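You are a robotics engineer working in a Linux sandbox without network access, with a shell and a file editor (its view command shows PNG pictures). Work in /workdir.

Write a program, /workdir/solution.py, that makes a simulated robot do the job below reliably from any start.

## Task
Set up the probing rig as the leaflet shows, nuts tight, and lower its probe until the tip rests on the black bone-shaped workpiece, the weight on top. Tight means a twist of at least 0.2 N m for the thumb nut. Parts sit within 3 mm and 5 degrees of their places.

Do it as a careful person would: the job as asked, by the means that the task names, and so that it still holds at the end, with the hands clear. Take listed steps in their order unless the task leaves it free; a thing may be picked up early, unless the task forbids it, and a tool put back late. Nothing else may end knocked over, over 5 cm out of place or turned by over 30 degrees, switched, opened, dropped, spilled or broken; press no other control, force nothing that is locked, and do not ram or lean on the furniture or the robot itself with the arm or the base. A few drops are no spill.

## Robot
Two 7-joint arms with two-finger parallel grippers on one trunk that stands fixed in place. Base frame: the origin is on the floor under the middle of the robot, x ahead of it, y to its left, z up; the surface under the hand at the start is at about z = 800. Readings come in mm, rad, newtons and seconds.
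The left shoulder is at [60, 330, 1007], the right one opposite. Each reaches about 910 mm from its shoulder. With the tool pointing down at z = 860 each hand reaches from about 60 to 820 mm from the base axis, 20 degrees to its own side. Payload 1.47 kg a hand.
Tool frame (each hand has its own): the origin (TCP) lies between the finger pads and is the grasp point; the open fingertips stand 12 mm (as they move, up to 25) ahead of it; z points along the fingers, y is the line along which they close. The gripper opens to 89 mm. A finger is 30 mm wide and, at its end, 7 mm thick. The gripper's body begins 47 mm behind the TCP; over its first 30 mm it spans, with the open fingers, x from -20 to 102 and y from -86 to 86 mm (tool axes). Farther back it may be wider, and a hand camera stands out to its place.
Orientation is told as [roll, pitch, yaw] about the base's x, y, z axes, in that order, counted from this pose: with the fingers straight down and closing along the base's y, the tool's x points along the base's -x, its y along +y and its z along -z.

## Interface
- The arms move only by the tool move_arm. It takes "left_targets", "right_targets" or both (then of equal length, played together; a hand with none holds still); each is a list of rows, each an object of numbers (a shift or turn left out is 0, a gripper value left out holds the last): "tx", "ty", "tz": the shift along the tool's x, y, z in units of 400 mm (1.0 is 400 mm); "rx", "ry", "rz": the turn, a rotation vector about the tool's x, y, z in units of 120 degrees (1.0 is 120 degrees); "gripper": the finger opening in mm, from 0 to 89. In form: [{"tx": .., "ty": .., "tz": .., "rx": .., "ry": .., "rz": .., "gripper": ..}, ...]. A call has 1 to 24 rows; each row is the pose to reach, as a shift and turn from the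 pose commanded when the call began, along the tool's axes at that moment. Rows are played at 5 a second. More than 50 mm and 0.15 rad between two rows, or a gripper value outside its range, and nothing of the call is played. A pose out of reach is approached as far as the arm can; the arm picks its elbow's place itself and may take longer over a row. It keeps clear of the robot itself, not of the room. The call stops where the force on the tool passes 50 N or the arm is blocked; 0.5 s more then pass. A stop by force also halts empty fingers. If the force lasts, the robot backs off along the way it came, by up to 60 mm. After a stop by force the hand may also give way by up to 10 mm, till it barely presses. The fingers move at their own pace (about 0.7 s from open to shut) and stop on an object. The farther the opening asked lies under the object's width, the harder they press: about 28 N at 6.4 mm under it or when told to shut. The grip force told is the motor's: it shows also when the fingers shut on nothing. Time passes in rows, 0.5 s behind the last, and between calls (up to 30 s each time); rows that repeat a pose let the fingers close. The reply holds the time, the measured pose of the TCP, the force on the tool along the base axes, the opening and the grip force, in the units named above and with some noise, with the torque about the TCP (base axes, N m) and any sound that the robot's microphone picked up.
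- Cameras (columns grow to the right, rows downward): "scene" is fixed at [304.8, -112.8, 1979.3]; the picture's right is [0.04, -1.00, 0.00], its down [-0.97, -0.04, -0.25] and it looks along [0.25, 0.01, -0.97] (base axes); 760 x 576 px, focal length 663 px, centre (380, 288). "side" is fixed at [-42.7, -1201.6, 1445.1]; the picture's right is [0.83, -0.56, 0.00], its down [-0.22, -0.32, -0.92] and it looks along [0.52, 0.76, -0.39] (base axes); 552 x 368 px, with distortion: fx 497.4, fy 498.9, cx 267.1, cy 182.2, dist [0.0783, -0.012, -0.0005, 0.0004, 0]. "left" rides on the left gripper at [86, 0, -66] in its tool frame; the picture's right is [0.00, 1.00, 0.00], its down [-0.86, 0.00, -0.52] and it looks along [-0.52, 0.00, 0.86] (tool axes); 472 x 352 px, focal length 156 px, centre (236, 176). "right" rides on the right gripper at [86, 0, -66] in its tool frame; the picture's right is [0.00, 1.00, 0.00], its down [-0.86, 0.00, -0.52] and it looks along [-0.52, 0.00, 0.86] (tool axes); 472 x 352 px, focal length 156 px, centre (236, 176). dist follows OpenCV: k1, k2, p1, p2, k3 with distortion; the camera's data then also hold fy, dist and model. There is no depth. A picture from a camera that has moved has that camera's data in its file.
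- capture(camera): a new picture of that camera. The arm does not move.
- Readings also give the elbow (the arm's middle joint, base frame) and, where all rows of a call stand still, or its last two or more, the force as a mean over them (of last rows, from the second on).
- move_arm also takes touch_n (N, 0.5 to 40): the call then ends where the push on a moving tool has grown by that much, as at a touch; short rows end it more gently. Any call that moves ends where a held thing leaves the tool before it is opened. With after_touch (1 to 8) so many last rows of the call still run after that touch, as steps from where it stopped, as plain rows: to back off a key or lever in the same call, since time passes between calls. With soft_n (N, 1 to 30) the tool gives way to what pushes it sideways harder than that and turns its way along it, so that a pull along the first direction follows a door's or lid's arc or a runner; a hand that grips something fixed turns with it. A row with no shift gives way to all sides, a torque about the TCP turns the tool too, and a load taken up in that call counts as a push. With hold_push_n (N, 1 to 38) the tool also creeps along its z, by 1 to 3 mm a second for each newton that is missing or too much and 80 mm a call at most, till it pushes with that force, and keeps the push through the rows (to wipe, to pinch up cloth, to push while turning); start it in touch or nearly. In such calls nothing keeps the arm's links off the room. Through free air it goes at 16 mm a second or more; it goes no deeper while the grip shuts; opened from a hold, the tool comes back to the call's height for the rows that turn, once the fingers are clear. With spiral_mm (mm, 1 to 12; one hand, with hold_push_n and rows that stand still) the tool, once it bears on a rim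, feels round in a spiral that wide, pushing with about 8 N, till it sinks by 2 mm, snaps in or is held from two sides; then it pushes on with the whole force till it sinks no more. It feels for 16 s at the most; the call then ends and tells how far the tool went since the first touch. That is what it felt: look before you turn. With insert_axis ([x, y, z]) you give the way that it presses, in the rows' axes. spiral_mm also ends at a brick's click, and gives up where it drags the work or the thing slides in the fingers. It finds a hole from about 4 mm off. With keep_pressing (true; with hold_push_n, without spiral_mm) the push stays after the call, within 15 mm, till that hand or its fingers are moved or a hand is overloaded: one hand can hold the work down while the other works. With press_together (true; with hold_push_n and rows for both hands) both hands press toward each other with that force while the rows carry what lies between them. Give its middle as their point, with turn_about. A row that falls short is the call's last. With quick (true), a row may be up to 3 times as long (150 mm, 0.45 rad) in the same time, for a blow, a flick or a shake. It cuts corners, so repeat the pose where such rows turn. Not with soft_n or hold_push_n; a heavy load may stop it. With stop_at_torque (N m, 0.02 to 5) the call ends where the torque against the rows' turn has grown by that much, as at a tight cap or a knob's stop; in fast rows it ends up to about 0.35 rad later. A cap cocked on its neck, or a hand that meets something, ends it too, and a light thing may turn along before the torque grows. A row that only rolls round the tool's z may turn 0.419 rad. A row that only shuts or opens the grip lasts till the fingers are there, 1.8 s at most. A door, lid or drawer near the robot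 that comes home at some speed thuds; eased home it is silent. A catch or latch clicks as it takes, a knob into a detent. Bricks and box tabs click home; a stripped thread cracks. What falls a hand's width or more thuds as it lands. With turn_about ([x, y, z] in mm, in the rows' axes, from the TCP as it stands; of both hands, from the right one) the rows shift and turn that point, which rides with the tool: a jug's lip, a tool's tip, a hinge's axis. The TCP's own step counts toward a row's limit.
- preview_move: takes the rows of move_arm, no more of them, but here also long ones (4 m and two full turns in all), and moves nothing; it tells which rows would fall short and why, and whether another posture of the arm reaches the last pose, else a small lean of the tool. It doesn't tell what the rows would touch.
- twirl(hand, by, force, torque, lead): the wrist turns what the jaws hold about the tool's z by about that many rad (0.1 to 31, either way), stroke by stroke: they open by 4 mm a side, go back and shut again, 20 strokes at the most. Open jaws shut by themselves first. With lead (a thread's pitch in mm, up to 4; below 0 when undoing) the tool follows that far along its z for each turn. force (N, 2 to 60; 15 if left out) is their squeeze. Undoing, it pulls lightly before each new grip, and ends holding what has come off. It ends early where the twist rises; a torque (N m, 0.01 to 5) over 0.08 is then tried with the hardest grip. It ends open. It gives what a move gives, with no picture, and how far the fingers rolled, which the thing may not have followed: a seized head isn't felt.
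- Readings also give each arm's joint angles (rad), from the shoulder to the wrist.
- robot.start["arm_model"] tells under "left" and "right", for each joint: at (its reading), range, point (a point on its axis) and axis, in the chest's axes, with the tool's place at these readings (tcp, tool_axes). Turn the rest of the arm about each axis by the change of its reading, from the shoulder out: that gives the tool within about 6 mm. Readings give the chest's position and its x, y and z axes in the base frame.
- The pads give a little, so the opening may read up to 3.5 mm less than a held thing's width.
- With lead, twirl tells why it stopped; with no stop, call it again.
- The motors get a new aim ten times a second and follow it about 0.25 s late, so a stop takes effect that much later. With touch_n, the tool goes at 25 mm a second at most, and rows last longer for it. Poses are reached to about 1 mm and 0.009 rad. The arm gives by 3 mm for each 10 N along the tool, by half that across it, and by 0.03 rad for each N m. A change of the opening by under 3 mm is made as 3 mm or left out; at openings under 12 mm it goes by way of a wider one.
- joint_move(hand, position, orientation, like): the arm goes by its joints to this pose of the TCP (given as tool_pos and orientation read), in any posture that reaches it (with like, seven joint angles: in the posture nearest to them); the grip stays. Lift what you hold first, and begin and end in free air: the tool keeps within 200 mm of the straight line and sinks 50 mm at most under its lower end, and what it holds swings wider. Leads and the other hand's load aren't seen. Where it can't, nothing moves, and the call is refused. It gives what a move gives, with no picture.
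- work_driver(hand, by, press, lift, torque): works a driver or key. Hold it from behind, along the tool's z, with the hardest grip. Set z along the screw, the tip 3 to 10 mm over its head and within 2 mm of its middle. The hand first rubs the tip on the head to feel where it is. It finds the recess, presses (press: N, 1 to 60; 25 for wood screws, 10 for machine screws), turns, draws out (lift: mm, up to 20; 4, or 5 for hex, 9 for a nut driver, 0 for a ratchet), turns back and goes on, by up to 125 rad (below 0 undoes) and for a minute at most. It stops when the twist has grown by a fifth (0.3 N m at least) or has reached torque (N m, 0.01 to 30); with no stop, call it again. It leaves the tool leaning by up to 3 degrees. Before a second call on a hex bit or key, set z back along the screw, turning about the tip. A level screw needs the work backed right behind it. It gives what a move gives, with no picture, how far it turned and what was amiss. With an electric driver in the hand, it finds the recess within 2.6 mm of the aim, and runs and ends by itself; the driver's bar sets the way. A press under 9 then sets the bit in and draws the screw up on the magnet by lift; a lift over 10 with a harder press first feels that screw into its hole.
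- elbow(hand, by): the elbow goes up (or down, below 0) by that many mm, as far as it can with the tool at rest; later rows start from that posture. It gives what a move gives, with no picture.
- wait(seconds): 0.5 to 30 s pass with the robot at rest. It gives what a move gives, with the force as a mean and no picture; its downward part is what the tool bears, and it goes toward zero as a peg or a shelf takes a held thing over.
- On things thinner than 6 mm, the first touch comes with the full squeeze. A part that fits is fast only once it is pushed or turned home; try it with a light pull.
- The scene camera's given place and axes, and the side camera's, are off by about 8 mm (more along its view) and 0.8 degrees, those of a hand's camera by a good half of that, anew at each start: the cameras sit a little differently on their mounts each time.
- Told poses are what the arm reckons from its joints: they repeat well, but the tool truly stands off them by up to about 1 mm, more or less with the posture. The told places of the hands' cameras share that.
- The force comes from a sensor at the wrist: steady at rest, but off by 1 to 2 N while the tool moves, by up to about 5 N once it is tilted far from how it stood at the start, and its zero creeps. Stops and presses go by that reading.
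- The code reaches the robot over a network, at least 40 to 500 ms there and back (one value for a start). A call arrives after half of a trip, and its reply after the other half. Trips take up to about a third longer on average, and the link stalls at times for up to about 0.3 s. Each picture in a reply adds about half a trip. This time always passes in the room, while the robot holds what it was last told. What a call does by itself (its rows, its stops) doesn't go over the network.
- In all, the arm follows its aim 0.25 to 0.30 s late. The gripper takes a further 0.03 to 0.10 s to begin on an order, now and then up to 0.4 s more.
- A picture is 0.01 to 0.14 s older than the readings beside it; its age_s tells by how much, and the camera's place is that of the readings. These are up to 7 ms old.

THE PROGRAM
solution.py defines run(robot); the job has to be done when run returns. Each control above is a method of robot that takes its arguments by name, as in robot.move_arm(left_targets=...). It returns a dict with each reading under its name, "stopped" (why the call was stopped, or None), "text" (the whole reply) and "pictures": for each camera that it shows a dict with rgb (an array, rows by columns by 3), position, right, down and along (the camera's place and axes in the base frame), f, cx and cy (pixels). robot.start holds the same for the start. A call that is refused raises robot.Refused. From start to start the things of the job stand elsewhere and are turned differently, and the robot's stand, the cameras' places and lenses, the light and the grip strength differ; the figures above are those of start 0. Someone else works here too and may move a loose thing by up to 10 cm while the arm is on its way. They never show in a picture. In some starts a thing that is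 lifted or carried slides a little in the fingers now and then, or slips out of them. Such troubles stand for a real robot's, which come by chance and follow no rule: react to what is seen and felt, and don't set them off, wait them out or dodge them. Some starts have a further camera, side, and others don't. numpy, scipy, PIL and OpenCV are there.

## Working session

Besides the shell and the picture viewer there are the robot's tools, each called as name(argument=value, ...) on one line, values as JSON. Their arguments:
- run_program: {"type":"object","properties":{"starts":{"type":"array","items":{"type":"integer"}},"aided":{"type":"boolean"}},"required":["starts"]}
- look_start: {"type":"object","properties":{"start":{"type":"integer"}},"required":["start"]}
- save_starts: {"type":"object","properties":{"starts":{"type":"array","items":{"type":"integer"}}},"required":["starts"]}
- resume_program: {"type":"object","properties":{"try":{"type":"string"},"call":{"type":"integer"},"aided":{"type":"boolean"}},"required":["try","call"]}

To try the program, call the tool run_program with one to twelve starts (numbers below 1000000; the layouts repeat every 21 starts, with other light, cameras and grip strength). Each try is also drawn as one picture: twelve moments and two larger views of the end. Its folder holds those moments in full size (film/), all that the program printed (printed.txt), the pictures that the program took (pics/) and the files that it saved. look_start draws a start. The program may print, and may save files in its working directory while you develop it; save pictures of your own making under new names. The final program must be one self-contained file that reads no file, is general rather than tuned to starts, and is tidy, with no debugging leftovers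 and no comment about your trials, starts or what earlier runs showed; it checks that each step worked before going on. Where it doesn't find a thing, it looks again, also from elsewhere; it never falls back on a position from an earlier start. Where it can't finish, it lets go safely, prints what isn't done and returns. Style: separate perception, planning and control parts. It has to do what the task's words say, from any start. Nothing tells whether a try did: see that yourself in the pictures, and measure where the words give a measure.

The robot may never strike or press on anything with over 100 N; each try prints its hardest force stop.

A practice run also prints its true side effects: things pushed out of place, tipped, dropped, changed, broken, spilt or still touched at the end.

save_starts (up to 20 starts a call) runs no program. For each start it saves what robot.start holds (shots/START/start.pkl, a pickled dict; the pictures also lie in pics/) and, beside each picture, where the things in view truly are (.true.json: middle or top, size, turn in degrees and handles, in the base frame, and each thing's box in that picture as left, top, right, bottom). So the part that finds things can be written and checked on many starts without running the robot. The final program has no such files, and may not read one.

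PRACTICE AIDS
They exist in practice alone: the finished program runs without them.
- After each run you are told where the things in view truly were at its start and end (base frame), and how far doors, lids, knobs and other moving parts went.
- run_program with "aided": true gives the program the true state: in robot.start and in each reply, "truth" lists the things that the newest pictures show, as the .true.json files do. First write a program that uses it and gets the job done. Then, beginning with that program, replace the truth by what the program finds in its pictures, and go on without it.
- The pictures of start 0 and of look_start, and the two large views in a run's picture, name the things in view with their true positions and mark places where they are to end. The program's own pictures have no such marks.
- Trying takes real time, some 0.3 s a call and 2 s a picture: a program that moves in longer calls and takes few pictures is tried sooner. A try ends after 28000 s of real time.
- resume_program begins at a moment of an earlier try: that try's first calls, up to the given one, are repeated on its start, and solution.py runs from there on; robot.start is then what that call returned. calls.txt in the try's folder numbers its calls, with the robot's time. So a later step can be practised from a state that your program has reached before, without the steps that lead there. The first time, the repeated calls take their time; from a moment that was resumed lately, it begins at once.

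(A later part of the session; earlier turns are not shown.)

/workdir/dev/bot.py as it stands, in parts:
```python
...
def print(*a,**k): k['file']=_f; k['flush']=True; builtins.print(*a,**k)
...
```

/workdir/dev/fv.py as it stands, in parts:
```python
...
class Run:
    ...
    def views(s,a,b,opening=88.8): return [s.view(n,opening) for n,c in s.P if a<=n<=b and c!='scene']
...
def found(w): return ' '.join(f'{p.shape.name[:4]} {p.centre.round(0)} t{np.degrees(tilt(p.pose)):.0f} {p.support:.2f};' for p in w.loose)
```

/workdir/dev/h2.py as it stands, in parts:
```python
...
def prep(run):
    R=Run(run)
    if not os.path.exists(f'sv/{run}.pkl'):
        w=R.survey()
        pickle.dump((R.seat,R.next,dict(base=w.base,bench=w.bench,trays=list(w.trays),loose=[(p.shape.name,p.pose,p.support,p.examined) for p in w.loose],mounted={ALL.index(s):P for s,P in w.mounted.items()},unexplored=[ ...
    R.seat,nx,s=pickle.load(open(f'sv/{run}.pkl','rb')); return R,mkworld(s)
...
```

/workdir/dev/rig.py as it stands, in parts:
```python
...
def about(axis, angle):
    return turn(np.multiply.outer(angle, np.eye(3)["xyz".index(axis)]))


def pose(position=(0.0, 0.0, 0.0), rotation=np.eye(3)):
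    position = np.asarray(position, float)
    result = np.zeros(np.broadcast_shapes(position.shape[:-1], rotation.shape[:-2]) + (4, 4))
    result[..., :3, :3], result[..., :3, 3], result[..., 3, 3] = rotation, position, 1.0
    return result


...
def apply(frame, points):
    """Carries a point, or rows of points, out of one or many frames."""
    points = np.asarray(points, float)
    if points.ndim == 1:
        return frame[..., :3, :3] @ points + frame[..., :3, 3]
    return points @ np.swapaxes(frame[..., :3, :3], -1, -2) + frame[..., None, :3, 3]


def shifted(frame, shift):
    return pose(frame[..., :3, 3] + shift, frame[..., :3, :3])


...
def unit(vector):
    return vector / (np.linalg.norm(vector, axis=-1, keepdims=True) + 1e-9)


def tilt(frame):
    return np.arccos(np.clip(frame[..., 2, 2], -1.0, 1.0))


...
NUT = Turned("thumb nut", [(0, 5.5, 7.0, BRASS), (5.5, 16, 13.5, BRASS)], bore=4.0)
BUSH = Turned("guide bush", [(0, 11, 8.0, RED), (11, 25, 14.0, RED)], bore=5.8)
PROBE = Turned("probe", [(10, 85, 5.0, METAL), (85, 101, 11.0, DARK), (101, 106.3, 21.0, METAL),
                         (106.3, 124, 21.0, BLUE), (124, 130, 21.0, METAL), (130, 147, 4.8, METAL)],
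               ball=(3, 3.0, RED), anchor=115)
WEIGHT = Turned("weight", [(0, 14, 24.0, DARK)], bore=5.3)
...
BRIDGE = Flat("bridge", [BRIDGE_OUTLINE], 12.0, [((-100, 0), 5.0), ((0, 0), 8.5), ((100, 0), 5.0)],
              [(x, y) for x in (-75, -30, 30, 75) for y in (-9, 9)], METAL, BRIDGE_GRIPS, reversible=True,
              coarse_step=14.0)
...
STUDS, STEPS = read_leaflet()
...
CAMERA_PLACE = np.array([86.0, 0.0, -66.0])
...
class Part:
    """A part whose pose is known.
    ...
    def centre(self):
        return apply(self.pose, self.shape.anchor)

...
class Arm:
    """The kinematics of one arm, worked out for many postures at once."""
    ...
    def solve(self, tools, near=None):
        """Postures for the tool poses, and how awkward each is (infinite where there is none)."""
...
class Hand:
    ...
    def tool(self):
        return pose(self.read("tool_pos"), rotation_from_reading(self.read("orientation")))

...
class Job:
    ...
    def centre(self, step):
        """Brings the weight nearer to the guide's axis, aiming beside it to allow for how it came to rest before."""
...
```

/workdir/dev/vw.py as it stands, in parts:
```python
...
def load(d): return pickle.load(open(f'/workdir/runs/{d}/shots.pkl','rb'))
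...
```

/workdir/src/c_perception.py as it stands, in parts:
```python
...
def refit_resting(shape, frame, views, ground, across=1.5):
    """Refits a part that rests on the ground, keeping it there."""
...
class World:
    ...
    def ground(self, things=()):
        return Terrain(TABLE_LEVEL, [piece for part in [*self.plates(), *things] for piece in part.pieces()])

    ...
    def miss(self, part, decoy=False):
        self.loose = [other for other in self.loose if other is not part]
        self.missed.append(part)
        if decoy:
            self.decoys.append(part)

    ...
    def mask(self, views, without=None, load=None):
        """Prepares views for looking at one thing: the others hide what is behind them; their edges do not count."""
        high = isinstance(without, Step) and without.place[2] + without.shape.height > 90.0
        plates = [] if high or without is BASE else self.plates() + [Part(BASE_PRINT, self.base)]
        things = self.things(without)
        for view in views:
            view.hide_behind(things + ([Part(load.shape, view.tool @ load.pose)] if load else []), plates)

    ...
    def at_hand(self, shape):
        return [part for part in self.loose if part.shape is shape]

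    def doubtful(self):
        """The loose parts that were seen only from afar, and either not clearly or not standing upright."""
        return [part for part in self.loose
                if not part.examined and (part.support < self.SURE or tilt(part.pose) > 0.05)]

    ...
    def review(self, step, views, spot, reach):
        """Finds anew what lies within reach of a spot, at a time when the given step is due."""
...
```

```bash
cd /workdir/dev && cat > j4.py <<'X'
from h2 import *
R,w=prep('048_start230'); print(found(w))
start=pickle.load(open('/workdir/shots/209/start.pkl','rb')); arms=[Arm(start,h) for h in ('left','right')]
w.base=pose([657,18,818],about('z',np.radians(-94)))
for st in STEPS[:11]: w.mounted[st]=pose(st.place)
w.loose=[p for p in w.loose if p.shape in (PROBE,WEIGHT,BUSH,NUT,BRIDGE)]; w.missed=[]
BR=STEPS[11]
for a,b in ((610,622),(637,649)):
    part=w.at_hand(BRIDGE)[0]; w.miss(part); spot=np.r_[part.centre[:2],815.]
    w.review(BR,R.views(a,b,12.),spot,150.); print(found(w),'| doubtful',[(p.shape.name,p.centre) for p in w.doubtful()])
for p in w.doubtful()[:1]:
    p.examined=True; w.miss(p); w.review(BR,R.views(653,659,12.),p.centre,35.); print(found(w))
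X
python3 j4.py; sed -n '/^class World/,$p' ../src/c_perception.py
```

```text
bone [731. 378. 819.] t0 0.67; bowe [739. 223. 819.] t0 0.70; roun [658. 401. 819.] t0 0.74; datu [549. 281. 828.] t0 0.57; dowe [541. 187. 821.] t0 0.73; dowe [565. 325. 827.] t0 0.66; dowe [633. 188. 827.] t0 0.65; dowe [682. 307. 827.] t0 0.61; dowe [795. 110. 816.] t90 0.48; prob [ 658. -218.  921.] t0 0.65; brid [ 767. -374.  815.] t34 0.68; weig [ 544. -379.  812.] t11 0.67; guid [ 646. -277.  819.] t0 0.66; thum [ 718. -161.  814.] t0 0.62; thum [ 568. -213.  814.] t0 0.61; colu [ 697. -309.  842.] t0 0.66; colu [ 609. -414.  842.] t0 0.60;
prob [ 658. -218.  921.] t0 0.65; weig [ 544. -379.  812.] t11 0.67; guid [ 646. -277.  819.] t0 0.66; thum [ 718. -161.  814.] t0 0.62; thum [ 568. -213.  814.] t0 0.61; brid [ 773. -373.  811.] t7 0.73; | doubtful [('weight', array([ 543.68, -378.55,  811.6 ]))]
prob [ 658. -218.  921.] t0 0.65; weig [ 544. -379.  812.] t11 0.67; guid [ 646. -277.  819.] t0 0.66; thum [ 718. -161.  814.] t0 0.62; thum [ 568. -213.  814.] t0 0.61; brid [ 774. -380.  811.] t5 0.80; | doubtful [('weight', array([ 543.68, -378.55,  811.6 ]))]
prob [ 658. -218.  921.] t0 0.65; guid [ 646. -277.  819.] t0 0.66; thum [ 718. -161.  814.] t0 0.62; thum [ 568. -213.  814.] t0 0.61; brid [ 774. -380.  811.] t5 0.80;
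class World:
    """What is known of the bench, the base and the parts.

    Parts are `loose` or `mounted`. A `missed` part was not seen again where it was, but its room stays barred until it
    turns up; `decoys` looked like parts and were none; `unexplored` is room where anything may stand."""

    SURE, LIKELY, PRESENT = 0.52, 0.36, 0.3

    def __init__(self, scene):
        """Starts from the scene camera's picture, which shows the bench and the base roughly."""
        places = lattice(np.arange(450.0, 850.0, 6.0), np.arange(-250.0, 250.0, 6.0), [TABLE_LEVEL])
        self.bench = self._best(find_in_scene(BENCH, scene, places, np.radians(np.arange(-9.0, 9.1, 1.5))), "bench")
        self.bench[2, 3] = TABLE_LEVEL
        places = apply(self.bench, lattice(np.arange(-280.0, 60.0, 6.0), np.arange(-200.0, 200.0, 6.0), [0.0]))
        self.base = self._best(find_in_scene(BASE, scene, places, np.radians(np.arange(0.0, 180.0, 3.0))), "base")
        self.base[2, 3] = TABLE_LEVEL + BASE_THICKNESS
        self.trays = [self.bench @ pose([*place, 0.0]) for place in TRAY_PLACES]
        self.loose, self.missed, self.decoys = [], [], []
        self.mounted = {stud: pose(stud.place) for stud in STUDS}
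        self.unexplored = [apply(self.bench, prism(TABLE_OUTLINE, 0.0, 85.0)),
                           apply(self.base, prism(BASE_OUTLINE, 0.0, STUD_HEIGHT)),
                           apply(self.trays[1], prism(circle(55.0, TUBE_PLACE), 0.0, TRAY_HEIGHT + PROBE.height))]

    @staticmethod
    def _best(poses, name):
        if not poses:
            raise Setback(f"the {name} was not found")
        return poses[0]

    def plates(self):
        return [Part(BOARD, self.bench), Part(PLATE, self.bench), Part(BASE, raised(self.base, -BASE_THICKNESS)),
                *(Part(TRAY, tray) for tray in self.trays)]

    def holders(self):
        return [Part(shape, tray @ pose([*place, TRAY_HEIGHT])) for tray, holders in zip(self.trays, TRAY_HOLDERS)
                for shape, place in holders]

    def things(self, *without):
        """All that stands on the plates and the table, but for the given loose parts or steps' parts."""
        return (self.holders() + [part for part in self.loose if part not in without]
                + [Part(step.shape, self.base @ local) for step, local in self.mounted.items() if step not in without])

    def ground(self, things=()):
        return Terrain(TABLE_LEVEL, [piece for part in [*self.plates(), *things] for piece in part.pieces()])

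    def terrain(self, *without):
        pieces = [piece for part in self.plates() + self.things(*without) + self.missed for piece in part.pieces()]
        return Terrain(TABLE_LEVEL, pieces + self.clutter() + self.unexplored)

    def clutter(self):
        """The room that is taken by things that do not belong to the job."""
        return [apply(self.bench, piece) for piece in BENCH_CLUTTER]

    def on_table(self, points, margin):
        places = apply(inverse(self.bench), points)[..., :2]
        return np.all((places > TABLE_OUTLINE.min(0) + margin) & (places < TABLE_OUTLINE.max(0) - margin), -1)

    @contextlib.contextmanager
    def unsure_of(self, step, spot=None):
        """Bars the table round a spot, or all of it, for a while, and the places where a tall part may stand unseen."""
        outline = apply(self.bench, at_height(TABLE_OUTLINE, 0.0))[:, :2] if spot is None else circle(140.0, spot[:2])
        self.unexplored = [prism(outline, TABLE_LEVEL, TABLE_LEVEL + 85.0), *Part(step.shape, self.goal(step)).pieces()]
        if self.lacking(PROBE):
            stands = [self.probe_in_tube().pose] + ([self.goal(step)] if step.shape is PROBE else [])
            self.unexplored += [apply(stand, prism(circle(40.0), 0.0, PROBE.height)) for stand in stands]
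        try:
            yield
        finally:
            self.unexplored = []

    def table_points(self, side, area):
        """Points over a stretch of the bench's left (0) or right (1) side, given by its ranges of x and y."""
        return apply(self.bench, lattice(*(np.arange(*span, 4.0) for span in area), [0.0]) * [1, 1 - 2 * side, 1])

    def probe_in_tube(self):
        return Part(PROBE, self.trays[1] @ pose([*TUBE_PLACE, TRAY_HEIGHT]))

    def miss(self, part, decoy=False):
        self.loose = [other for other in self.loose if other is not part]
        self.missed.append(part)
        if decoy:
            self.decoys.append(part)

    def snapshot(self):
        """Copies of the base and of all things as they stand now."""
        return [copy.copy(part) for part in [Part(BASE, raised(self.base, -BASE_THICKNESS)), *self.things()]]

    def mask(self, views, without=None, load=None):
        """Prepares views for looking at one thing: the others hide what is behind them; their edges do not count."""
        high = isinstance(without, Step) and without.place[2] + without.shape.height > 90.0
        plates = [] if high or without is BASE else self.plates() + [Part(BASE_PRINT, self.base)]
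        things = self.things(without)
        for view in views:
            view.hide_behind(things + ([Part(load.shape, view.tool @ load.pose)] if load else []), plates)

    def lacking(self, shape):
        """How many parts of this shape are neither mounted nor known to lie about."""
        return sum(step.shape is shape and step not in self.mounted for step in STEPS) - len(self.at_hand(shape))

    def at_hand(self, shape):
        return [part for part in self.loose if part.shape is shape]

    def doubtful(self):
        """The loose parts that were seen only from afar, and either not clearly or not standing upright."""
        return [part for part in self.loose
                if not part.examined and (part.support < self.SURE or tilt(part.pose) > 0.05)]

    def in_the_way(self, step):
        """The loose parts that lie where a step's part is to go."""
        footprint = Terrain(0.0, Part(step.shape, self.goal(step)).pieces())
        return [part for part in self.loose if footprint.height(part.skin, 3.0).max() > 0.0]

    def lying_over(self, part):
        """The other loose parts that this one would lift with it."""
        footprint = Terrain(np.inf, part.pieces())
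        return [other for other in self.loose
                if other is not part and np.sum(other.skin[:, 2] > footprint.height(other.skin) - 2.0) > 4]

    def review(self, step, views, spot, reach):
        """Finds anew what lies within reach of a spot, at a time when the given step is due."""
        if apart(self.base[:3, 3], spot) < reach + BASE.size and not self.follow_base(views):
            self.search_base(views)
        self.follow_swaying(views)
        for side, tray in enumerate(self.trays):
            if apart(tray[:3, 3], spot) < reach + TRAY.size:
                self.follow_tray(side, views)
        for part in [part for part in self.loose if apart(part.centre, spot) < reach]:
            if not self.follow_part(part, views):
                self.miss(part)
        on_place = None
        if step not in self.mounted and self.lacking(step.shape) and apart(self.goal(step)[:3, 3], spot) < reach:
            on_place = self.find_on_place(step, views)
        points = spot + lattice(*[spaced(-reach, reach, 4.0)] * 2, [0.0])
        for shape in PART_SHAPES:
            rival = on_place.support + 0.1 if on_place and shape is step.shape else 0.0
            self.search(shape, views, points[apart(points, spot) <= reach], max(self.LIKELY, rival))
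        if on_place and on_place.support > self.PRESENT and self.lacking(step.shape):
            self.loose.append(Part(step.shape, on_place.pose, examined=True))
        for part in self.loose:
            part.examined |= apart(part.centre, spot) < 40.0
            if step not in self.mounted and part.shape is step.shape and self.in_place(step, part.pose):
                self.loose = [other for other in self.loose if other is not part]
                self.mounted[step] = inverse(self.base) @ part.pose
        self.clear_missed(step, views)

    def clear_missed(self, step, views):
        """Frees the room of missed parts that have turned up, are plainly gone or would bar the step that is due."""
        present = self.loose + [Part(step.shape, self.goal(step))]
        self.missed = [part for part in self.missed if self.lacking(part.shape) and not self.gone([part], views)
                       and not any(overlap(part, other) for other in present)]

    def search(self, shape, views, points, least=LIKELY, on_top=False):
        """Looks for the lacking parts of one shape over these points of the table, and notes those found.

        They are taken to rest on the table or a plate or, with `on_top`, also on other things."""
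        if not self.lacking(shape):
            return
        ground = self.ground(self.things() if on_top else ())
        places = np.c_[points[:, :2], ground.height(points, 4.5)]
        earlier = [part.pose for part in self.missed if part.shape is shape and apart(points, part.centre).min() < 10.0]
        boards = [piece for plate in self.plates()[:2] for piece in plate.pieces()]
        foreign = Terrain(TABLE_LEVEL, boards + self.clutter())
        decoys = [decoy for decoy in self.decoys if decoy.shape is shape]
        candidates = []

        def add(parts, prior):
            for part in parts:
                part.support += prior - 0.12 * sum(overlap(part, decoy) for decoy in decoys)
                part.support -= 0.1 * (foreign.height(part.centre) > TABLE_LEVEL)
                part.support -= 0.08 * (not self.on_table(part.centre, 15.0))
                if self.on_table(part.centre, -shape.size) and foreign.height(part.centre) < TABLE_LEVEL + 25.0:
                    candidates.append(part)

        self.mask(views)
        unmoved = judged(shape, earlier, views, ground)
        add(unmoved, 0.04)
        for rank, rotations in enumerate(attitudes(shape)):
            if self.lacking(shape):
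                self.mask(views)
                add(find_candidates(shape, views, ground, places, rotations, self.lacking(shape)),
                    -0.015 * min(rank, 3) ** 1.5)
                self._accept(candidates, max(least, self.SURE))
        self._accept(candidates, least)
        self._accept([part for part in candidates if part in unmoved], least - 0.05)

    def _accept(self, candidates, least):
        for part in sorted(candidates, key=lambda candidate: -candidate.support):
            if (part.support >= least and self.lacking(part.shape)
                    and not any(overlap(part, other) for other in self.loose + self.things()[len(self.holders()):])):
                self.loose.append(part)

    def follow_base(self, views, load=None):
        """Refits the base, which shifts at a touch; tells whether the views bear it out as far as they show it."""
        found = self._fit_base(self.base, views, load)
        if found.seen < 350.0:
            return True
        if found.support > 0.4:
            self.base = found.pose
        return found.support > 0.4

    def search_base(self, views, load=None):
        """Looks for the base round the place where it stood; tells whether it was found."""
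        for view in views:
            view.hide_behind([Part(load.shape, view.tool @ load.pose)] if load else [])
        poses = around(raised(self.base, -BASE_THICKNESS), BASE.anchor, 126.0, 6.0, np.arange(-1.6, 1.6, 0.05))
        poses = poses[best_apart(BASE, poses, score(BASE, poses, views, wide=True), 6, 12.0, 0.1)]
        poses = raised(climb(BASE, poses, views, np.array([3.0, 3.0, 0.0, 0.0, 0.0, 0.025]))[0], BASE_THICKNESS)
        fits = [self._fit_base(frame @ pose(np.zeros(3), about("z", angle)), views, load)
                for frame in poses for angle in (0.0, np.pi)]
        best = max(fits, key=lambda found: found.support)
        if best.support > 0.4:
            self.base = best.pose
        return best.support > 0.4

    def _fit_base(self, frame, views, load):
        known, self.base = self.base, frame
        self.mask(views, BASE, load)
        self.base = known
        return fit(BASE_PRINT, frame, views, leeway(2.0, turned=0.015), play=0.4,
                   extras=[Part(BASE, pose(-BASE_THICKNESS * UP))])

    def follow_tray(self, side, views):
        """Looks for a tray that the views should show and do not; what lies on it goes along with it."""
        for view in views:
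            view.hide_behind([])
        before = self.trays[side]
        staying = fit(TRAY, before, views, leeway(2.0, turned=0.01))
        if staying.seen < 400.0 or staying.support > 0.45:
            return
        found = find_plate(TRAY, views, before, 104.0, 0.5)
        if found.seen > 400.0 and found.support > staying.support + 0.2:
            self.trays[side] = found.pose
            for part in self.loose:
                if np.all(np.abs(apply(inverse(before), part.centre)[:2]) < TRAY_OUTLINE.max(0)):
                    part.pose = found.pose @ inverse(before) @ part.pose
                    part.support, part.examined = self.LIKELY, False

    def follow_part(self, part, views):
        """Refits a loose part; tells whether the views show it where it was or close by."""
        self.mask(views, part)
        shape, ground = part.shape, self.ground()
        found = refit_resting(shape, part.pose, views, ground)
        rivals = around(found.pose, shape.anchor, 15.0, 1.5, np.array([0.0, -4.0, 4.0, -8.0, 8.0]) / shape.size)
        merits = score(shape, rivals, views)
        if merits.max() > 1.3 * score(shape, found.pose[None], views)[0] + 0.03:
            found = refit_resting(shape, rivals[merits.argmax()], views, ground)
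        if found.support < 0.45 and len(views) > 1:
            spread = np.array([3.0] * 3 + [min(0.15, 4.0 / shape.size)] * 3)
            rivals, merits = climb(shape, np.tile(found.pose, (6, 1, 1)), views, spread, rounds=8)
            rival = refit_resting(shape, refine(shape, rivals[merits.argmax()], views).pose, views, ground)
            if rival.support > found.support + 0.1 and grounded(shape, rival.pose, ground):
                found = rival
        if found.support < (0.22 if apart(apply(found.pose, shape.anchor), part.centre) < 6.0 else self.SURE):
            return False
        part.pose = found.pose
        return True

    def gone(self, parts, views):
        """Those of the parts that the views should show and do not."""
        self.mask(views)
        fits = {part: fit(part.shape, part.pose, views, leeway(2.0, 2.0, 0.02, 0.02)) for part in parts
                if min(np.linalg.norm(part.centre - view.eye) for view in views) < 220.0}
        return [part for part, found in fits.items() if found.seen > 80.0 and found.support < 0.12]

    def fit_mounted(self, step, frame, views, spread, load=None):
        self.mask(views, step, load)
        return fit(step.shape, frame, views, spread, floor=apply(self.base, step.place)[2] + step.sunk - 1.0)

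    def find_on_place(self, step, views):
        """Fits a step's part anywhere on its way down into its place and, if it sways, at any lean."""
        self.mask(views, step)
        goal, heights = self.goal(step), np.arange(0.0, step.stroke + 3.0, 1.0)
        poses, priors = raised(goal, heights), np.where(heights < step.thread + 1.5, 1.1, 1.0)
        spread = leeway(0.8, 1.0, 0.5 / step.shape.size, 0.25 / step.shape.size)
        if step.sways:
            spread, leaning = leeway(1.5, 1.0, 0.02), self._leaning_poses(step, views)
            poses, priors = np.vstack([poses, leaning]), np.r_[priors, 1.1 - 0.4 * tilt(leaning)]
        found = self.fit_mounted(step, poses[np.argmax(score(step.shape, poses, views) * priors)], views, spread)
        if step.shape in WORKPIECES:
            found.support += 0.4 * (0.5 - self._print_showing(step, found.pose, views))
        return found

    def _leaning_poses(self, step, views):
        """Poses of a swaying part at every slight lean, and the likeliest of those in which it has fallen and sunk."""
        leans = np.sinh(np.arange(-27, 28) * 0.09) * 0.09
        moves = lattice([0.0], [0.0], [0.0], leans, leans, [0.0])
        poses = twisted(self.upright(step), moves, apply(self.base, GUIDE_CENTRE))
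        fallen = poses[(tilt(poses) > 0.12) & (tilt(poses) < 0.55), None] @ pose(np.outer([0.0, -6.0, -12.0], UP))
        fallen = fallen.reshape(-1, 4, 4)
        fallen = fallen[np.argsort(-score(step.shape, fallen, views, wide=True))[:4]]
        return np.vstack([poses[tilt(poses) < 0.16], climb(step.shape, fallen, views, leeway(1.0, 1.5, 0.02))[0]])

    def _print_showing(self, step, frame, views):
        """How much of the base's print shows, from 0 to 1, where a step's part would hide it in this pose."""
        fits = []
        for cover in ([], [Part(step.shape, frame)]):
            for view in views:
                view.hide_behind(self.things(step) + cover)
            fits.append(fit(BASE_PRINT, self.base, views, leeway(0.3), (1.0, 0.8)))
        bare, covered = fits
        shown = bare.support * (bare.seen + 30.0) - covered.support * (covered.seen + 30.0)
        return np.clip((shown + 10.0) / (max(bare.seen - covered.seen, 0.0) + 20.0), 0.0, 1.0)

    def in_place(self, step, frame):
        """Whether a step's part is in its place in this pose, anywhere on its thread or at any lean in its guide."""
        goal, shape = self.goal(step), step.shape
        if step.sways:
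            real = apply(frame, shape.anchor) - apply(self.base, GUIDE_CENTRE)
            lean, planned = np.arccos(unit(real)[2]), step.place[2] + shape.anchor[2] - GUIDE_CENTRE[2]
            return lean < 0.6 and -3.0 - 16.0 * (lean > 0.12) < np.linalg.norm(real) - planned < 3.0
        goal = raised(goal, np.clip(frame[2, 3] - goal[2, 3], 0.0, step.thread))
        askew = tilt(frame) if shape.round else gap(frame, goal)[1]
        return np.linalg.norm(apply(frame, shape.anchor) - apply(goal, shape.anchor)) < 2.7 and askew < 0.08

    def upright(self, step):
        """The pose of a swaying part when it stands plumb in the middle of the bridge's hole."""
        guide = next(other for other in STEPS if other.shape is BUSH)
        return raised(self.goal(guide), step.place[2] - guide.place[2])

    def offset(self, step):
        """How far, and which way, a mounted part's middle stands beside its place in the leaflet."""
        return self.base[:3, :2] @ (apply(self.mounted[step], step.shape.anchor) - step.place)[:2]

    def follow_swaying(self, views):
        """Refits the probe and the weight against the rest of the rig, as far as the views show them.

        A weight that is not known to lie elsewhere is looked for on the probe."""
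        swaying, seen = [step for step in self.mounted if step.sways], []
        swaying += [step for step in STEPS if set(step.mates) & set(swaying) and self.lacking(step.shape)]
        views = [self._set_on_rig(view) for view in views if swaying]
        for step in swaying:
            found = self.find_on_place(step, views)
            if found.support > self.PRESENT and found.seen > 200.0 and self.in_place(step, found.pose):
                self.mounted[step] = inverse(self.base) @ found.pose
                seen.append(step)
        if len(seen) == 2:
            probe, weight = seen
            on_top = Part(weight.shape, pose(np.subtract(weight.place, probe.place)))
            for view in views:
                view.hide_behind(self.things(*seen))
            found = fit(probe.shape, self.base @ self.mounted[probe], views, leeway(1.5, 0.5, 0.02), play=0.2,
                        floor=self.goal(probe)[2, 3], extras=[on_top])
            self.mounted[probe] = inverse(self.base) @ shifted(found.pose, -SIDE_VIEW_BIAS)
            self.mounted[weight] = self.mounted[probe] @ on_top.pose

    def _set_on_rig(self, view):
        """A copy of a view whose camera is moved to where the firm parts of the rig show that it was."""
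        view = copy.copy(view)
        view.hide_behind(self.things())
        firm = [Part(step.shape, local) for step, local in self.mounted.items()
                if step.shape in (BRIDGE, NUT, BUSH, BALL)]
        found = fit(BASE_PRINT, self.base, [view], leeway(1.2, 1.0, 0.001, 0.001), (2.0, 1.5, 1.2, 1.0, 0.8, 0.8), 0.0,
                    extras=[Part(BASE, pose(-BASE_THICKNESS * UP)), *firm])
        view.correct(inverse(view.told) @ self.base @ inverse(found.pose) @ view.camera)
        return view

    def follow_mates(self, step, views, load):
        """Refits the parts that a step's part goes onto."""
        for mate in step.mates:
            if mate not in STUDS:
                spread = leeway(0.7, 0.3, 0.01) if mate.sways else leeway(0.5, 0.3, 0.003, 0.005)
                found = self.fit_mounted(mate, self.base @ self.mounted[mate], views, spread, load)
                self.mounted[mate] = inverse(self.base) @ found.pose

    def goal(self, step):
        """Where a step's part is to go, given how its mates really stand."""
        frame = pose(step.place)
        if step.mates:
            tops = [mate.shape.height * UP for mate in step.mates]
            planned = np.array([mate.place + top for mate, top in zip(step.mates, tops)])
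            real = np.array([apply(self.mounted[mate], top) for mate, top in zip(step.mates, tops)])
            turned = np.arctan2(*(real[-1] - real[0] + [1e-3, 0.0, 0.0])[1::-1])
            frame = pose(step.place + np.mean(real - planned, 0) * [1.0, 1.0, 0.0], about("z", turned))
        return self.base @ frame

    def follow_load(self, load, views, lifted_along):
        """The pose in which a held part now sits in the tool's frame.

        The grasp tells its place better than a picture does, so that place stands unless the views plainly show that
        the part has swung or slid between the pads: against the way it was lifted, downwards, or in between."""
        for view in views:
            view.hide_behind([], self.plates() + self.things() + [Part(BASE_PRINT, self.base)])
        pads = np.array([0.0, 0.0, finger_reach(views[-1].opening) - 8.0])
        moves = lattice(np.arange(-3.0, 3.1, 1.0), [0.0], np.arange(-3.0, 18.1, 0.75),
                        [0.0], np.arange(-6, 7) * 0.04, [0.0])
        prior = np.exp(-np.abs(moves) @ [0.06, 0.0, 0.005, 0.0, 1.2, 0.0])
        unmoved = np.all(np.abs(moves) <= [1.1, 0.0, 1.6, 0.0, 0.01, 0.0], axis=1)
        slopes = [np.arctan2(-up[0], -up[2]) for up in (lifted_along, views[-1].tool[2, :3])]
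        views = [view.from_tool() for view in views]
        options, staying = [], 0.0
        for axes in about("y", spaced(min(slopes), max(slopes), 0.6)):
            poses = twisted(load.pose, moves @ np.kron(np.eye(2), axes).T, pads)
            merits = score(load.shape, poses, views) * prior
            options.append((merits.max(), poses[merits.argmax()], axes))
            staying = max(staying, merits[unmoved].max())
        merit, frame, axes = max(options, key=lambda option: option[0])
        if merit < 1.2 * staying + 0.02 or plainness(views[-1], load.shape, load.pose, frame) < 3.0:
            return load.pose
        spread = np.array([0.4, 0.2, 1.5, 0.003, 0.01, 0.003])
        return fit(load.shape, frame, views, spread, (1.5, 1.2, 1.0, 0.8, 0.8), 0.0, axes).pose
```

```bash
cd /workdir/dev && cat > j5.py <<'X'
from h2 import *
R,w0=prep('048_start230')
BR=STEPS[11]
def mk():
    R,w=prep('048_start230')
    w.base=pose([657,18,818],about('z',np.radians(-94)))
    for st in STEPS[:11]: w.mounted[st]=pose(st.place)
    w.loose=[p for p in w.loose if p.shape in (PROBE,WEIGHT,BUSH,NUT)]; w.missed=[]
    return w
def aimed(V):
    A=np.zeros((3,3));b=np.zeros(3)
    for v in V:
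        d=v.tool[:3,:3]@unit(np.array([-.34,0,.94])); M=np.eye(3)-np.outer(d,d); A+=M; b+=M@v.tool@0 if 0 else M@apply(v.tool,CAMERA_PLACE)
    return np.linalg.solve(A,b)
for a,b in ((610,622),(637,649),(653,659)): print(a,aimed(R.views(a,b,12.)))
true=pickle.load(open('sv/j3.pkl','rb'))[0]
for a,b,o in ((637,649,12.),(653,659,12.),(664,667,46.)):
    for s in (0,-100,100):
        w=mk(); p=Part(BRIDGE,true@pose([s,0,0.])); V=R.views(a,b,o); w.mask(V); f=refit_resting(BRIDGE,p.pose,V,w.ground()); print(a,s,apply(f.pose,BRIDGE.anchor),'%.2f %d'%(f.support,f.seen))
X
python3 j5.py; sed -n '1,/^class World/p' ../src/c_perception.py | sed -n '150,520p'
```

```text
610 [ 750.89 -369.38  820.82]
637 [ 753.61 -377.75  820.33]
653 [ 759.44 -474.03  811.44]
637 0 [ 774.18 -379.81  811.35] 0.79 2589
637 -100 [ 758.23 -478.61  813.51] 0.39 2380
637 100 [ 790.41 -277.83  809.83] 0.42 2277
653 0 [ 774.58 -379.63  811.15] 0.85 1653
653 -100 [ 759.48 -475.27  814.  ] 0.41 2155
653 100 [ 790.84 -280.04  809.65] 0.50 858
664 0 [ 774.58 -379.83  811.16] 0.83 1075
664 -100 [ 759.   -477.91  814.01] 0.44 1184
664 100 [ 790.17 -281.37  809.5 ] 0.62 545
            sought[batch] += lengths.sum(1)
            if len(marks.tones):
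                index, seen = view.cells(*view.project(apply(poses[batch], marks.spots)))
                weights = marks.spot_weights * seen
                right_colour[batch] += np.sum(weights * view.tones[marks.tones, index], 1)
                coloured[batch] += weights.sum(1)
    return found / (sought + 40.0) * (0.15 + 0.85 * (right_colour + 1e-3) / (coloured + 1e-3))


def plainness(view, shape, before, after):
    """By how many pixels the visible marks of a shape move, on average, from one pose to another."""
    pixels, _, _, lengths, marks = outline_in(view, shape, before[None], True)
    moved = view.project(apply(after, marks.points[0]))[0]
    return np.average(np.linalg.norm(moved - pixels[0], axis=1), weights=lengths[0] + 1e-6)


def best_apart(shape, poses, scores, count, spacing, angle=0.5):
    """Indices of the best poses that differ from one another."""
    order = np.argsort(-scores)[:6000]
    centres, axes = apply(poses[order], shape.anchor), poses[order, :3, 2 if shape.round else 0]
    alive, kept = np.ones(len(order), bool), []
    while alive.any() and len(kept) < count:
        k = np.argmax(alive)
        kept.append(order[k])
        alive &= (np.linalg.norm(centres - centres[k], axis=1) > spacing) | (axes @ axes[k] < np.cos(angle))
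    return np.array(kept, int)


def climb(shape, poses, views, spread, rounds=6, tries=40):
    """Improves each pose by a shrinking random search; `spread` holds the first step sizes along and about x, y, z."""
    random = np.random.default_rng(0)
    for k in range(rounds):
        steps = random.normal(size=(len(poses), tries, 6)) * spread * 0.72 ** k
        steps[:, 0] = 0.0
        trials = twisted(poses[:, None], steps, apply(poses, shape.anchor)[:, None])
        scores = score(shape, trials.reshape(-1, 4, 4), views, wide=k < rounds // 2).reshape(len(poses), tries)
        poses = trials[np.arange(len(poses)), scores.argmax(1)]
    return poses, scores.max(1)


def match_edges(view, shape, frame, width, floor):
    """Looks for the edge (or printed line) next to each visible mark.

    Gives the marks' places, how far their pictures move along the normal for a shift of one mm, the offsets to the
    edges in pixels, the edges' strengths from 0 to 1, and the marks' lengths in pixels."""
    pixels, depths, normals, lengths, marks = outline_in(view, shape, frame[None], True)
    points = apply(frame, marks.points[0])
    keep = view.cells(pixels[0], depths[0], -4.0)[1] & (lengths[0] > 0.05) & (points[:, 2] > floor)
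    pixels, depths, normals, lengths = (array[0][keep] for array in (pixels, depths, normals, lengths))
    if len(pixels) < 4:
        return None
    reach = np.ceil(2.5 * width) + 3.0
    offsets = np.arange(-reach, reach + 0.1, 0.5)
    profile = 0.0
    for aside in (-1.0, 0.0, 1.0):
        path = pixels[:, None] + normals[:, None] * offsets[:, None] + aside * normals[:, None, ::-1] * [-1, 1]
        profile += cv2.remap(view.image, np.float32(path), None, cv2.INTER_LINEAR, borderMode=cv2.BORDER_REPLICATE) / 3
    if shape.printed:
        grey = profile.mean(2)
        signal, offsets = np.maximum(grey[:, 4:-4] - np.maximum(grey[:, :-8], grey[:, 8:]), 0.0) / 4, offsets[4:-4]
        peaks = grey[:, 4:-4]
    else:
        signal, offsets = np.sqrt(np.mean((profile[:, 3:] - profile[:, :-3]) ** 2, 2)) / 1.5, offsets[:-3] + 0.75
        peaks = signal
    floor = 4.5 * view.noise + 0.25 * signal.max(1, keepdims=True)
    strength = (signal ** 3 / (signal ** 3 + floor ** 3))[:, 1:-1]
    before, here, after = peaks[:, :-2], peaks[:, 1:-1], peaks[:, 2:]
    strength *= (here >= before) & (here > after)
    places = offsets[1:-1] + np.clip(0.25 * (before - after) / np.minimum(before + after - 2 * here, -1e-6), -0.3, 0.3)
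    choice = np.argmax(strength * np.exp(-0.5 * (places / width) ** 2), 1)
    rows = np.arange(len(pixels))
    slope = np.c_[normals * view.focal, -np.sum(normals * (pixels - view.centre), 1)] / depths[:, None]
    return points[keep], slope @ view.camera[:3, :3].T, places[rows, choice], strength[rows, choice], lengths


@dataclass
class Fit:
    pose: np.ndarray
    support: float
    seen: float
    information: np.ndarray


def fit(shape, frame, views, spread, widths=(2.5, 2.0, 1.5, 1.2, 1.0, 0.8, 0.8), play=0.6, axes=np.eye(3),
        floor=0.0, extras=()):
    """Draws a pose onto the edges in the views.

    `spread` is how far the pose may be off along and about `axes`, and `play` how far each camera may be off. Edges
    below `floor` are left out; `extras` are parts that are fixed in the same frame."""
    start = frame
    pivot = apply(frame, shape.anchor)
    basis = np.kron(np.eye(2), axes) * spread
    state = np.zeros(6 + 3 * len(views))
    support = seen = 0.0
    for width in widths:
        matrix, vector = np.eye(len(state)), -state.copy()
        support = seen = 0.0
        for (k, view), member in itertools.product(enumerate(views), [Part(shape, np.eye(4)), *extras]):
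            own = np.r_[0:6, 6 + 3 * k:9 + 3 * k]
            matched = match_edges(view, member.shape, shifted(frame, play * state[own[6:]]) @ member.pose, width, floor)
            if matched is None:
                continue
            points, slopes, offsets, strengths, lengths = matched
            jacobian = np.c_[np.c_[slopes, np.cross(points - pivot, slopes)] @ basis, play * slopes]
            weights = strengths * np.minimum(lengths, 4.0) / (1 + (offsets / (0.7 * width)) ** 2) ** 2
            matrix[np.ix_(own, own)] += jacobian.T @ (jacobian * weights[:, None])
            vector[own] += jacobian.T @ (weights * offsets)
            support += np.sum(lengths * strengths * np.exp(-0.5 * (offsets / 0.8) ** 2))
            seen += lengths.sum()
        state += 1.25 * np.linalg.solve(matrix, vector) if width > widths[-1] else np.linalg.solve(matrix, vector)
        frame = twisted(start, basis @ state[:6], pivot)
    covariance = basis @ np.linalg.inv(matrix)[:6, :6] @ basis.T
    return Fit(frame, support / (seen + 30.0), seen, np.linalg.inv(covariance + 1e-10 * np.eye(6)))


def leeway(across, up=1e-3, tilted=1e-5, turned=1e-5):
    """A spread for `fit`."""
    return np.array([across, across, up, tilted, tilted, turned])


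def around(frame, pivot, reach, step, angles):
    """Poses shifted over the table and turned about the vertical."""
    shifts = spaced(-reach, reach, step)
    moves = lattice(shifts, shifts, [0.0], [0.0], [0.0], angles)
    return twisted(frame, moves, apply(frame, pivot))


def find_in_scene(shape, view, places, angles):
    """The best few poses of a large flat thing in the scene camera's picture."""
    poses = pose(places[:, None], about("z", angles)).reshape(-1, 4, 4)
    dark = view.tones[DARK][view.cells(*view.project(apply(poses, shape.spots[::2])))[0]].mean(1)
    poses = poses[dark > 0.6]
    if not len(poses):
        return []
    poses = poses[best_apart(shape, poses, score(shape, poses, [view], wide=True), 8, 25.0, 0.2)]
    poses, scores = climb(shape, poses, [view], np.array([4, 4, 6, 0, 0, 3.0 / shape.size]), rounds=8)
    return [poses[k] for k in np.argsort(-scores)]


def find_print(view, guess, reach, angles):
    """Fits the base's printed pattern in one picture, searching round a guess."""
    poses = around(guess, np.zeros(3), reach, 2.5, angles)
    poses = poses[best_apart(BASE_PRINT, poses, score(BASE_PRINT, poses, [view], wide=True), 4, 6.0, 0.1)]
    poses, scores = climb(BASE_PRINT, poses, [view], np.array([2, 2, 4, 0.01, 0.01, 0.02]), rounds=8, tries=60)
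    return fit(BASE_PRINT, poses[scores.argmax()], [view], leeway(9.0, 9.0, 0.03, 0.05), play=0.0)


def find_plate(shape, views, guess, reach, turned):
    """Fits a tray or board that lies flat near a guess."""
    poses = around(guess, shape.anchor, reach, 4.0, spaced(-turned, turned, 0.025))
    poses = poses[best_apart(shape, poses, score(shape, poses, views, wide=True), 3, 8.0, 0.05)]
    fits = [fit(shape, frame, views, leeway(3.0, turned=0.02)) for frame in poses]
    return max(fits, key=lambda found: found.support)


def calibrate(sightings, base):
    """Finds the base and a hand camera's seat on its mount from (view, fit) pairs made with the camera as told."""
    arm_error = np.diag([0.5] * 3 + [0.002] * 3) ** 2
    whiten = [np.linalg.cholesky(np.linalg.inv(np.linalg.inv(found.information) + arm_error)).T
              for _, found in sightings]

    def unpack(values):
        return pose([values[0], values[1], base[2, 3]], about("z", values[2])), pose(values[3:6], turn(values[6:]))

    def misfit(values):
        frame, seat = unpack(values)
        rows = [values[3:] / ([8.0] * 3 + [0.012] * 3)]
        for (view, found), scale in zip(sightings, whiten):
            expected = view.told @ inverse(view.told @ seat) @ frame
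            shift = apply(expected, BASE_PRINT.anchor) - apply(found.pose, BASE_PRINT.anchor)
            rows.append(scale @ np.r_[shift, turn_vector(expected[:3, :3] @ found.pose[:3, :3].T)])
        return np.concatenate(rows)

    start = np.r_[base[:2, 3], heading(base), np.zeros(6)]
    return unpack(least_squares(misfit, start, loss="soft_l1", f_scale=2.0, x_scale="jac").x)


def resting_poses(shape, places, rotations):
    """The shape in each rotation with its anchor over each place and its lowest point at that place's height."""
    turned = shape.anchor @ np.swapaxes(rotations, 1, 2)
    turned[:, 2] = np.min(rotations[:, 2] @ shape.skin.T, 1)
    return pose(places[:, None] - turned, rotations).reshape(-1, 4, 4)


def likely_places(shape, views, places, height):
    """The places over which most views show the shape's colour or, for bare metal, some edge."""
    points = places + (height if shape.round else shape.height + 3.0) * UP
    hits, looks = np.zeros((2, len(places)))
    for view in views:
        pixels, depths = view.project(points)
        index, seen = view.cells(pixels, depths)
        seen &= np.linalg.norm(points - view.eye, axis=1) < 330.0
        bare = shape.radius * view.focal / np.maximum(depths, 20.0) if shape.cue in (METAL, BLUE) else 0.0
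        hits += seen * (view.distances[shape.cue][index] <= np.maximum(6.0, 1.3 * bare + 1.0))
        looks += seen
    return places[hits > 0.55 * looks + 0.3]


def overlap(first, second):
    """Whether two parts would take up the same room."""
    if np.linalg.norm(first.centre - second.centre) > 2.0 * (first.shape.size + second.shape.size):
        return False
    return any(np.any(one.shape.contains(apply(inverse(one.pose) @ other.pose, other.shape.core)))
               for one, other in ((first, second), (second, first)))


def grounded(shape, poses, ground, sunk=1.0):
    """Which poses rest on or near the ground, with the shape's core no deeper inside it than `sunk`."""
    return ((ground.headroom(apply(poses, shape.core), -3.0) > -sunk)
            & (ground.headroom(apply(poses, shape.skin), 0.0) < 14.0))


def settled(shape, frame, ground):
    """The pose set down on the level surface that it all but stands or lies on, or the pose as it is."""
    slack = 0.09 if shape.size < 30.0 else 0.035
    flat = unit(frame[:3, 2] * [1.0, 1.0, 0.0])
    for axis in (UP, -UP, flat) if shape in (DOWEL, COLUMN, BUSH) else (UP, -UP):
        if frame[:3, 2] @ axis > np.cos(slack):
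            frame = aligned(frame, axis, shape.anchor)
            drop = apply(frame, shape.skin)[:, 2].min() - ground.height(apply(frame, shape.anchor), 1.5)
            if -10.0 < drop < 4.5:
                return raised(frame, -drop)
    skin = apply(frame, shape.skin)
    drop = max(ground.headroom(skin, 0.0), min(ground.headroom(skin, -3.0), 0.0))
    return raised(frame, -drop) if -10.0 < drop < 2.5 else frame


def refit_resting(shape, frame, views, ground, across=1.5):
    """Refits a part that rests on the ground, keeping it there."""
    frame = settled(shape, frame, ground)
    wobble = 1e-3 if tilt(frame) < 1e-3 else 0.5 / shape.size
    found = fit(shape, frame, views, leeway(across, 0.3, wobble, min(0.1, across / shape.size)))
    found.pose = settled(shape, found.pose, ground)
    return found


def slide_along(shape, frame, views):
    """The best of the poses along the shape's long axis."""
    poses = frame @ pose(np.outer(np.arange(-12.0, 12.1, 1.5), UP if shape.round else [1.0, 0.0, 0.0]))
    return poses[np.argmax(score(shape, poses, views))]


def refine(shape, frame, views):
    wobble = min(0.15, 3.0 / shape.size)
    return fit(shape, frame, views, leeway(3.0, 3.0, wobble, wobble))


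def attitudes(shape):
    """Sets of rotations in which a part may be found, the likeliest set first."""
    def all_round(count, lean_axis, leans):
        count //= 1 + (shape.reversible and leans[0] != 1.0)
        span = np.pi if shape.reversible and leans[0] != 1.0 else 2 * np.pi
        return np.vstack([about("z", np.arange(count) * span / count) @ about(lean_axis, lean) for lean in leans])

    if not shape.round:
        return [all_round(120 if shape is BRIDGE else 48, "x", leans) for leans in ([0.0], [-0.6, 0.6], [-1.57, 1.57])]
    lying = all_round(60 if shape is PROBE else 36 if shape is COLUMN else 24, "y", [np.pi / 2])
    if shape is PROBE:
        leaning = [all_round(48, "y", [lean]) for lean in (1.35, 1.15, 0.95, 0.75, 0.55, 0.35, 1.8, 2.0)]
        return [np.eye(3)[None], lying, *leaning]
    return [np.eye(3)[None], lying, all_round(16, "y", [1.0])] + [about("x", [np.pi])] * (shape in (BUSH, NUT))


def find_candidates(shape, views, ground, places, rotations, count):
    """Candidates for a part that rests at one of the places in about one of the rotations."""
    height = np.median(apply(resting_poses(shape, np.zeros((1, 3)), rotations), shape.anchor)[:, 2])
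    poses = resting_poses(shape, likely_places(shape, views, places, height), rotations)
    poses = poses[ground.headroom(apply(poses, shape.core[::3]), 0.0) > -7.0]
    if not len(poses):
        return []
    starts = 10 + 4 * count if len(rotations) == 1 or not shape.round else 50
    poses = poses[best_apart(shape, poses, score(shape, poses, views, wide=True), starts, 9.0)]
    poses, scores = climb(shape, poses, views, np.array([2.0] * 3 + [min(0.15, 4.0 / shape.size)] * 3))
    scores *= grounded(shape, poses, ground, 5.0)
    return judged(shape, poses[best_apart(shape, poses, scores, count + 3, 12.0)], views, ground)


def judged(shape, poses, views, ground):
    """Parts fitted from these rough poses, each with how well the views bear it out."""
    fits = [refit_resting(shape, refine(shape, slide_along(shape, frame, views), views).pose, views, ground)
            for frame in poses]
    poses = np.array([found.pose for found in fits]).reshape(-1, 4, 4)
    scores = score(shape, poses, views) * grounded(shape, poses, ground)
    return [Part(shape, found.pose, float(np.sqrt(found.support * value))) for found, value in zip(fits, scores)]


def changed_places(before, after, known):
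    """Places on the table where a fixed camera's picture has changed, but for the known parts; the plainest first."""
    after.hide_behind(known)
    excused = cv2.dilate(np.uint8(np.isfinite(after.depth)), np.ones((25, 25))) > 0
    change = np.abs(cv2.GaussianBlur(after.image - before.image, (0, 0), 0.7)).max(2)
    change = cv2.GaussianBlur(np.maximum(change - 3.0 * np.median(change) - 6.0, 0.0) * ~excused, (0, 0), 4.0)
    rows, columns = np.nonzero((change == cv2.dilate(change, np.ones((61, 61)))) & (change > 0.4))
    order = np.argsort(-change[rows, columns])
    rays = at_height((np.c_[columns, rows][order] - after.centre) / after.focal, 1.0) @ after.camera[:3, :3].T
    return after.eye + rays * (TABLE_LEVEL + 12.0 - after.eye[2]) / rays[:, 2:]


class World:
```

```bash
cd /workdir/dev && cat > j6.py <<'X'
from h2 import *
R,w0=prep('048_start230')
BR=STEPS[11]
def mk():
    R,w=prep('048_start230')
    w.base=pose([657,18,818],about('z',np.radians(-94)))
    for st in STEPS[:11]: w.mounted[st]=pose(st.place)
    w.loose=[p for p in w.loose if p.shape in (PROBE,WEIGHT,BUSH,NUT)]; w.missed=[]
    return w
true=pickle.load(open('sv/j3.pkl','rb'))[0]
if __name__=='__main__':
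  for a,b,spot in ((610,622,(751,-369)),(637,649,(753.6,-377.7)),(637,649,(755,-379)),(637,649,(752,-376)),(653,659,(759,-474))):
    for miss in (None,(-30,-12,0),(0,-100,0)):
        w=mk()
        if miss: w.missed=[Part(BRIDGE,shifted(true,np.array(miss,float)) if miss[0] else true@pose([-100,0,0.]))]
        t=time.time(); w.review(BR,R.views(a,b,12.),np.r_[spot,815.],150. if a<650 else 35.)
        print(a,spot,miss,[(p.centre.round(0),round(p.support,2),round(np.degrees(tilt(p.pose)))) for p in w.at_hand(BRIDGE)],'%.1fs'%(time.time()-t),flush=True)
X
python3 j6.py; grep -n "BRIDGE" ../src/b_shapes.py; grep -n "STUD_PLACES" ../src/b_shapes.py
```

```text
610 (751, -369) None [(array([ 773., -373.,  811.]), np.float64(0.73), 7)] 2.1s
610 (751, -369) (-30, -12, 0) [(array([ 773., -373.,  811.]), np.float64(0.73), 7)] 2.2s
610 (751, -369) (0, -100, 0) [(array([ 773., -373.,  811.]), np.float64(0.73), 7)] 2.1s
637 (753.6, -377.7) None [(array([ 790., -285.,  806.]), np.float64(0.47), 0)] 8.4s
637 (753.6, -377.7) (-30, -12, 0) [(array([ 790., -285.,  806.]), np.float64(0.47), 0)] 8.5s
637 (753.6, -377.7) (0, -100, 0) [(array([ 759., -474.,  811.]), np.float64(0.48), 4)] 8.6s
637 (755, -379) None [(array([ 789., -286.,  811.]), np.float64(0.45), 3)] 8.6s
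637 (755, -379) (-30, -12, 0) [(array([ 789., -286.,  811.]), np.float64(0.45), 3)] 8.2s
637 (755, -379) (0, -100, 0) [(array([ 759., -474.,  811.]), np.float64(0.48), 4)] 8.5s
637 (752, -376) None [(array([ 789., -286.,  811.]), np.float64(0.45), 2)] 7.9s
637 (752, -376) (-30, -12, 0) [(array([ 789., -286.,  811.]), np.float64(0.45), 2)] 8.1s
637 (752, -376) (0, -100, 0) [(array([ 759., -474.,  811.]), np.float64(0.48), 4)] 8.6s
653 (759, -474) None [(array([ 759., -474.,  813.]), np.float64(0.39), 20)] 1.0s
653 (759, -474) (-30, -12, 0) [(array([ 759., -474.,  813.]), np.float64(0.39), 20)] 1.0s
653 (759, -474) (0, -100, 0) [(array([ 760., -473.,  813.]), np.float64(0.43), 6)] 1.0s
195:BRIDGE_OUTLINE = np.vstack([circle(5.0, corner, 16)[np.arange(4 * k, 4 * k + 5) % 16]
202:BRIDGE_GRIPS = [Grip((x, 0.0), 0.0, 34.0, 0.0, 12.0, 0.3, abs(x) / 30) for x in np.arange(-100.0, 101.0, 20.0)]
219:BRIDGE = Flat("bridge", [BRIDGE_OUTLINE], 12.0, [((-100, 0), 5.0), ((0, 0), 8.5), ((100, 0), 5.0)],
220:              [(x, y) for x in (-75, -30, 30, 75) for y in (-9, 9)], METAL, BRIDGE_GRIPS, reversible=True,
222:BRIDGE_END = Flat("end of the bridge", [rectangle(-22, 22, -17, 17)], 12.0)
261:    bridge = Step(BRIDGE, (*BONE_PLACE, 72.0), STUD_HEIGHT - 72.0, mates=studs)
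270:TRAY_PARTS = [(BONE, BOW, ROUND, BALL, DOWEL), (PROBE, BRIDGE, WEIGHT, BUSH, NUT, COLUMN)]
272:PART_SHAPES = (BONE, BOW, PROBE, BRIDGE, ROUND, WEIGHT, BUSH, NUT, COLUMN, BALL, DOWEL)
228:STUD_PLACES, GUIDE_CENTRE = [(-100.0, 40.0), (100.0, 40.0)], (*BONE_PLACE, 85.0)
255:    studs = tuple(Step(STUD, (*place, 0.0), 0.0) for place in STUD_PLACES)
```

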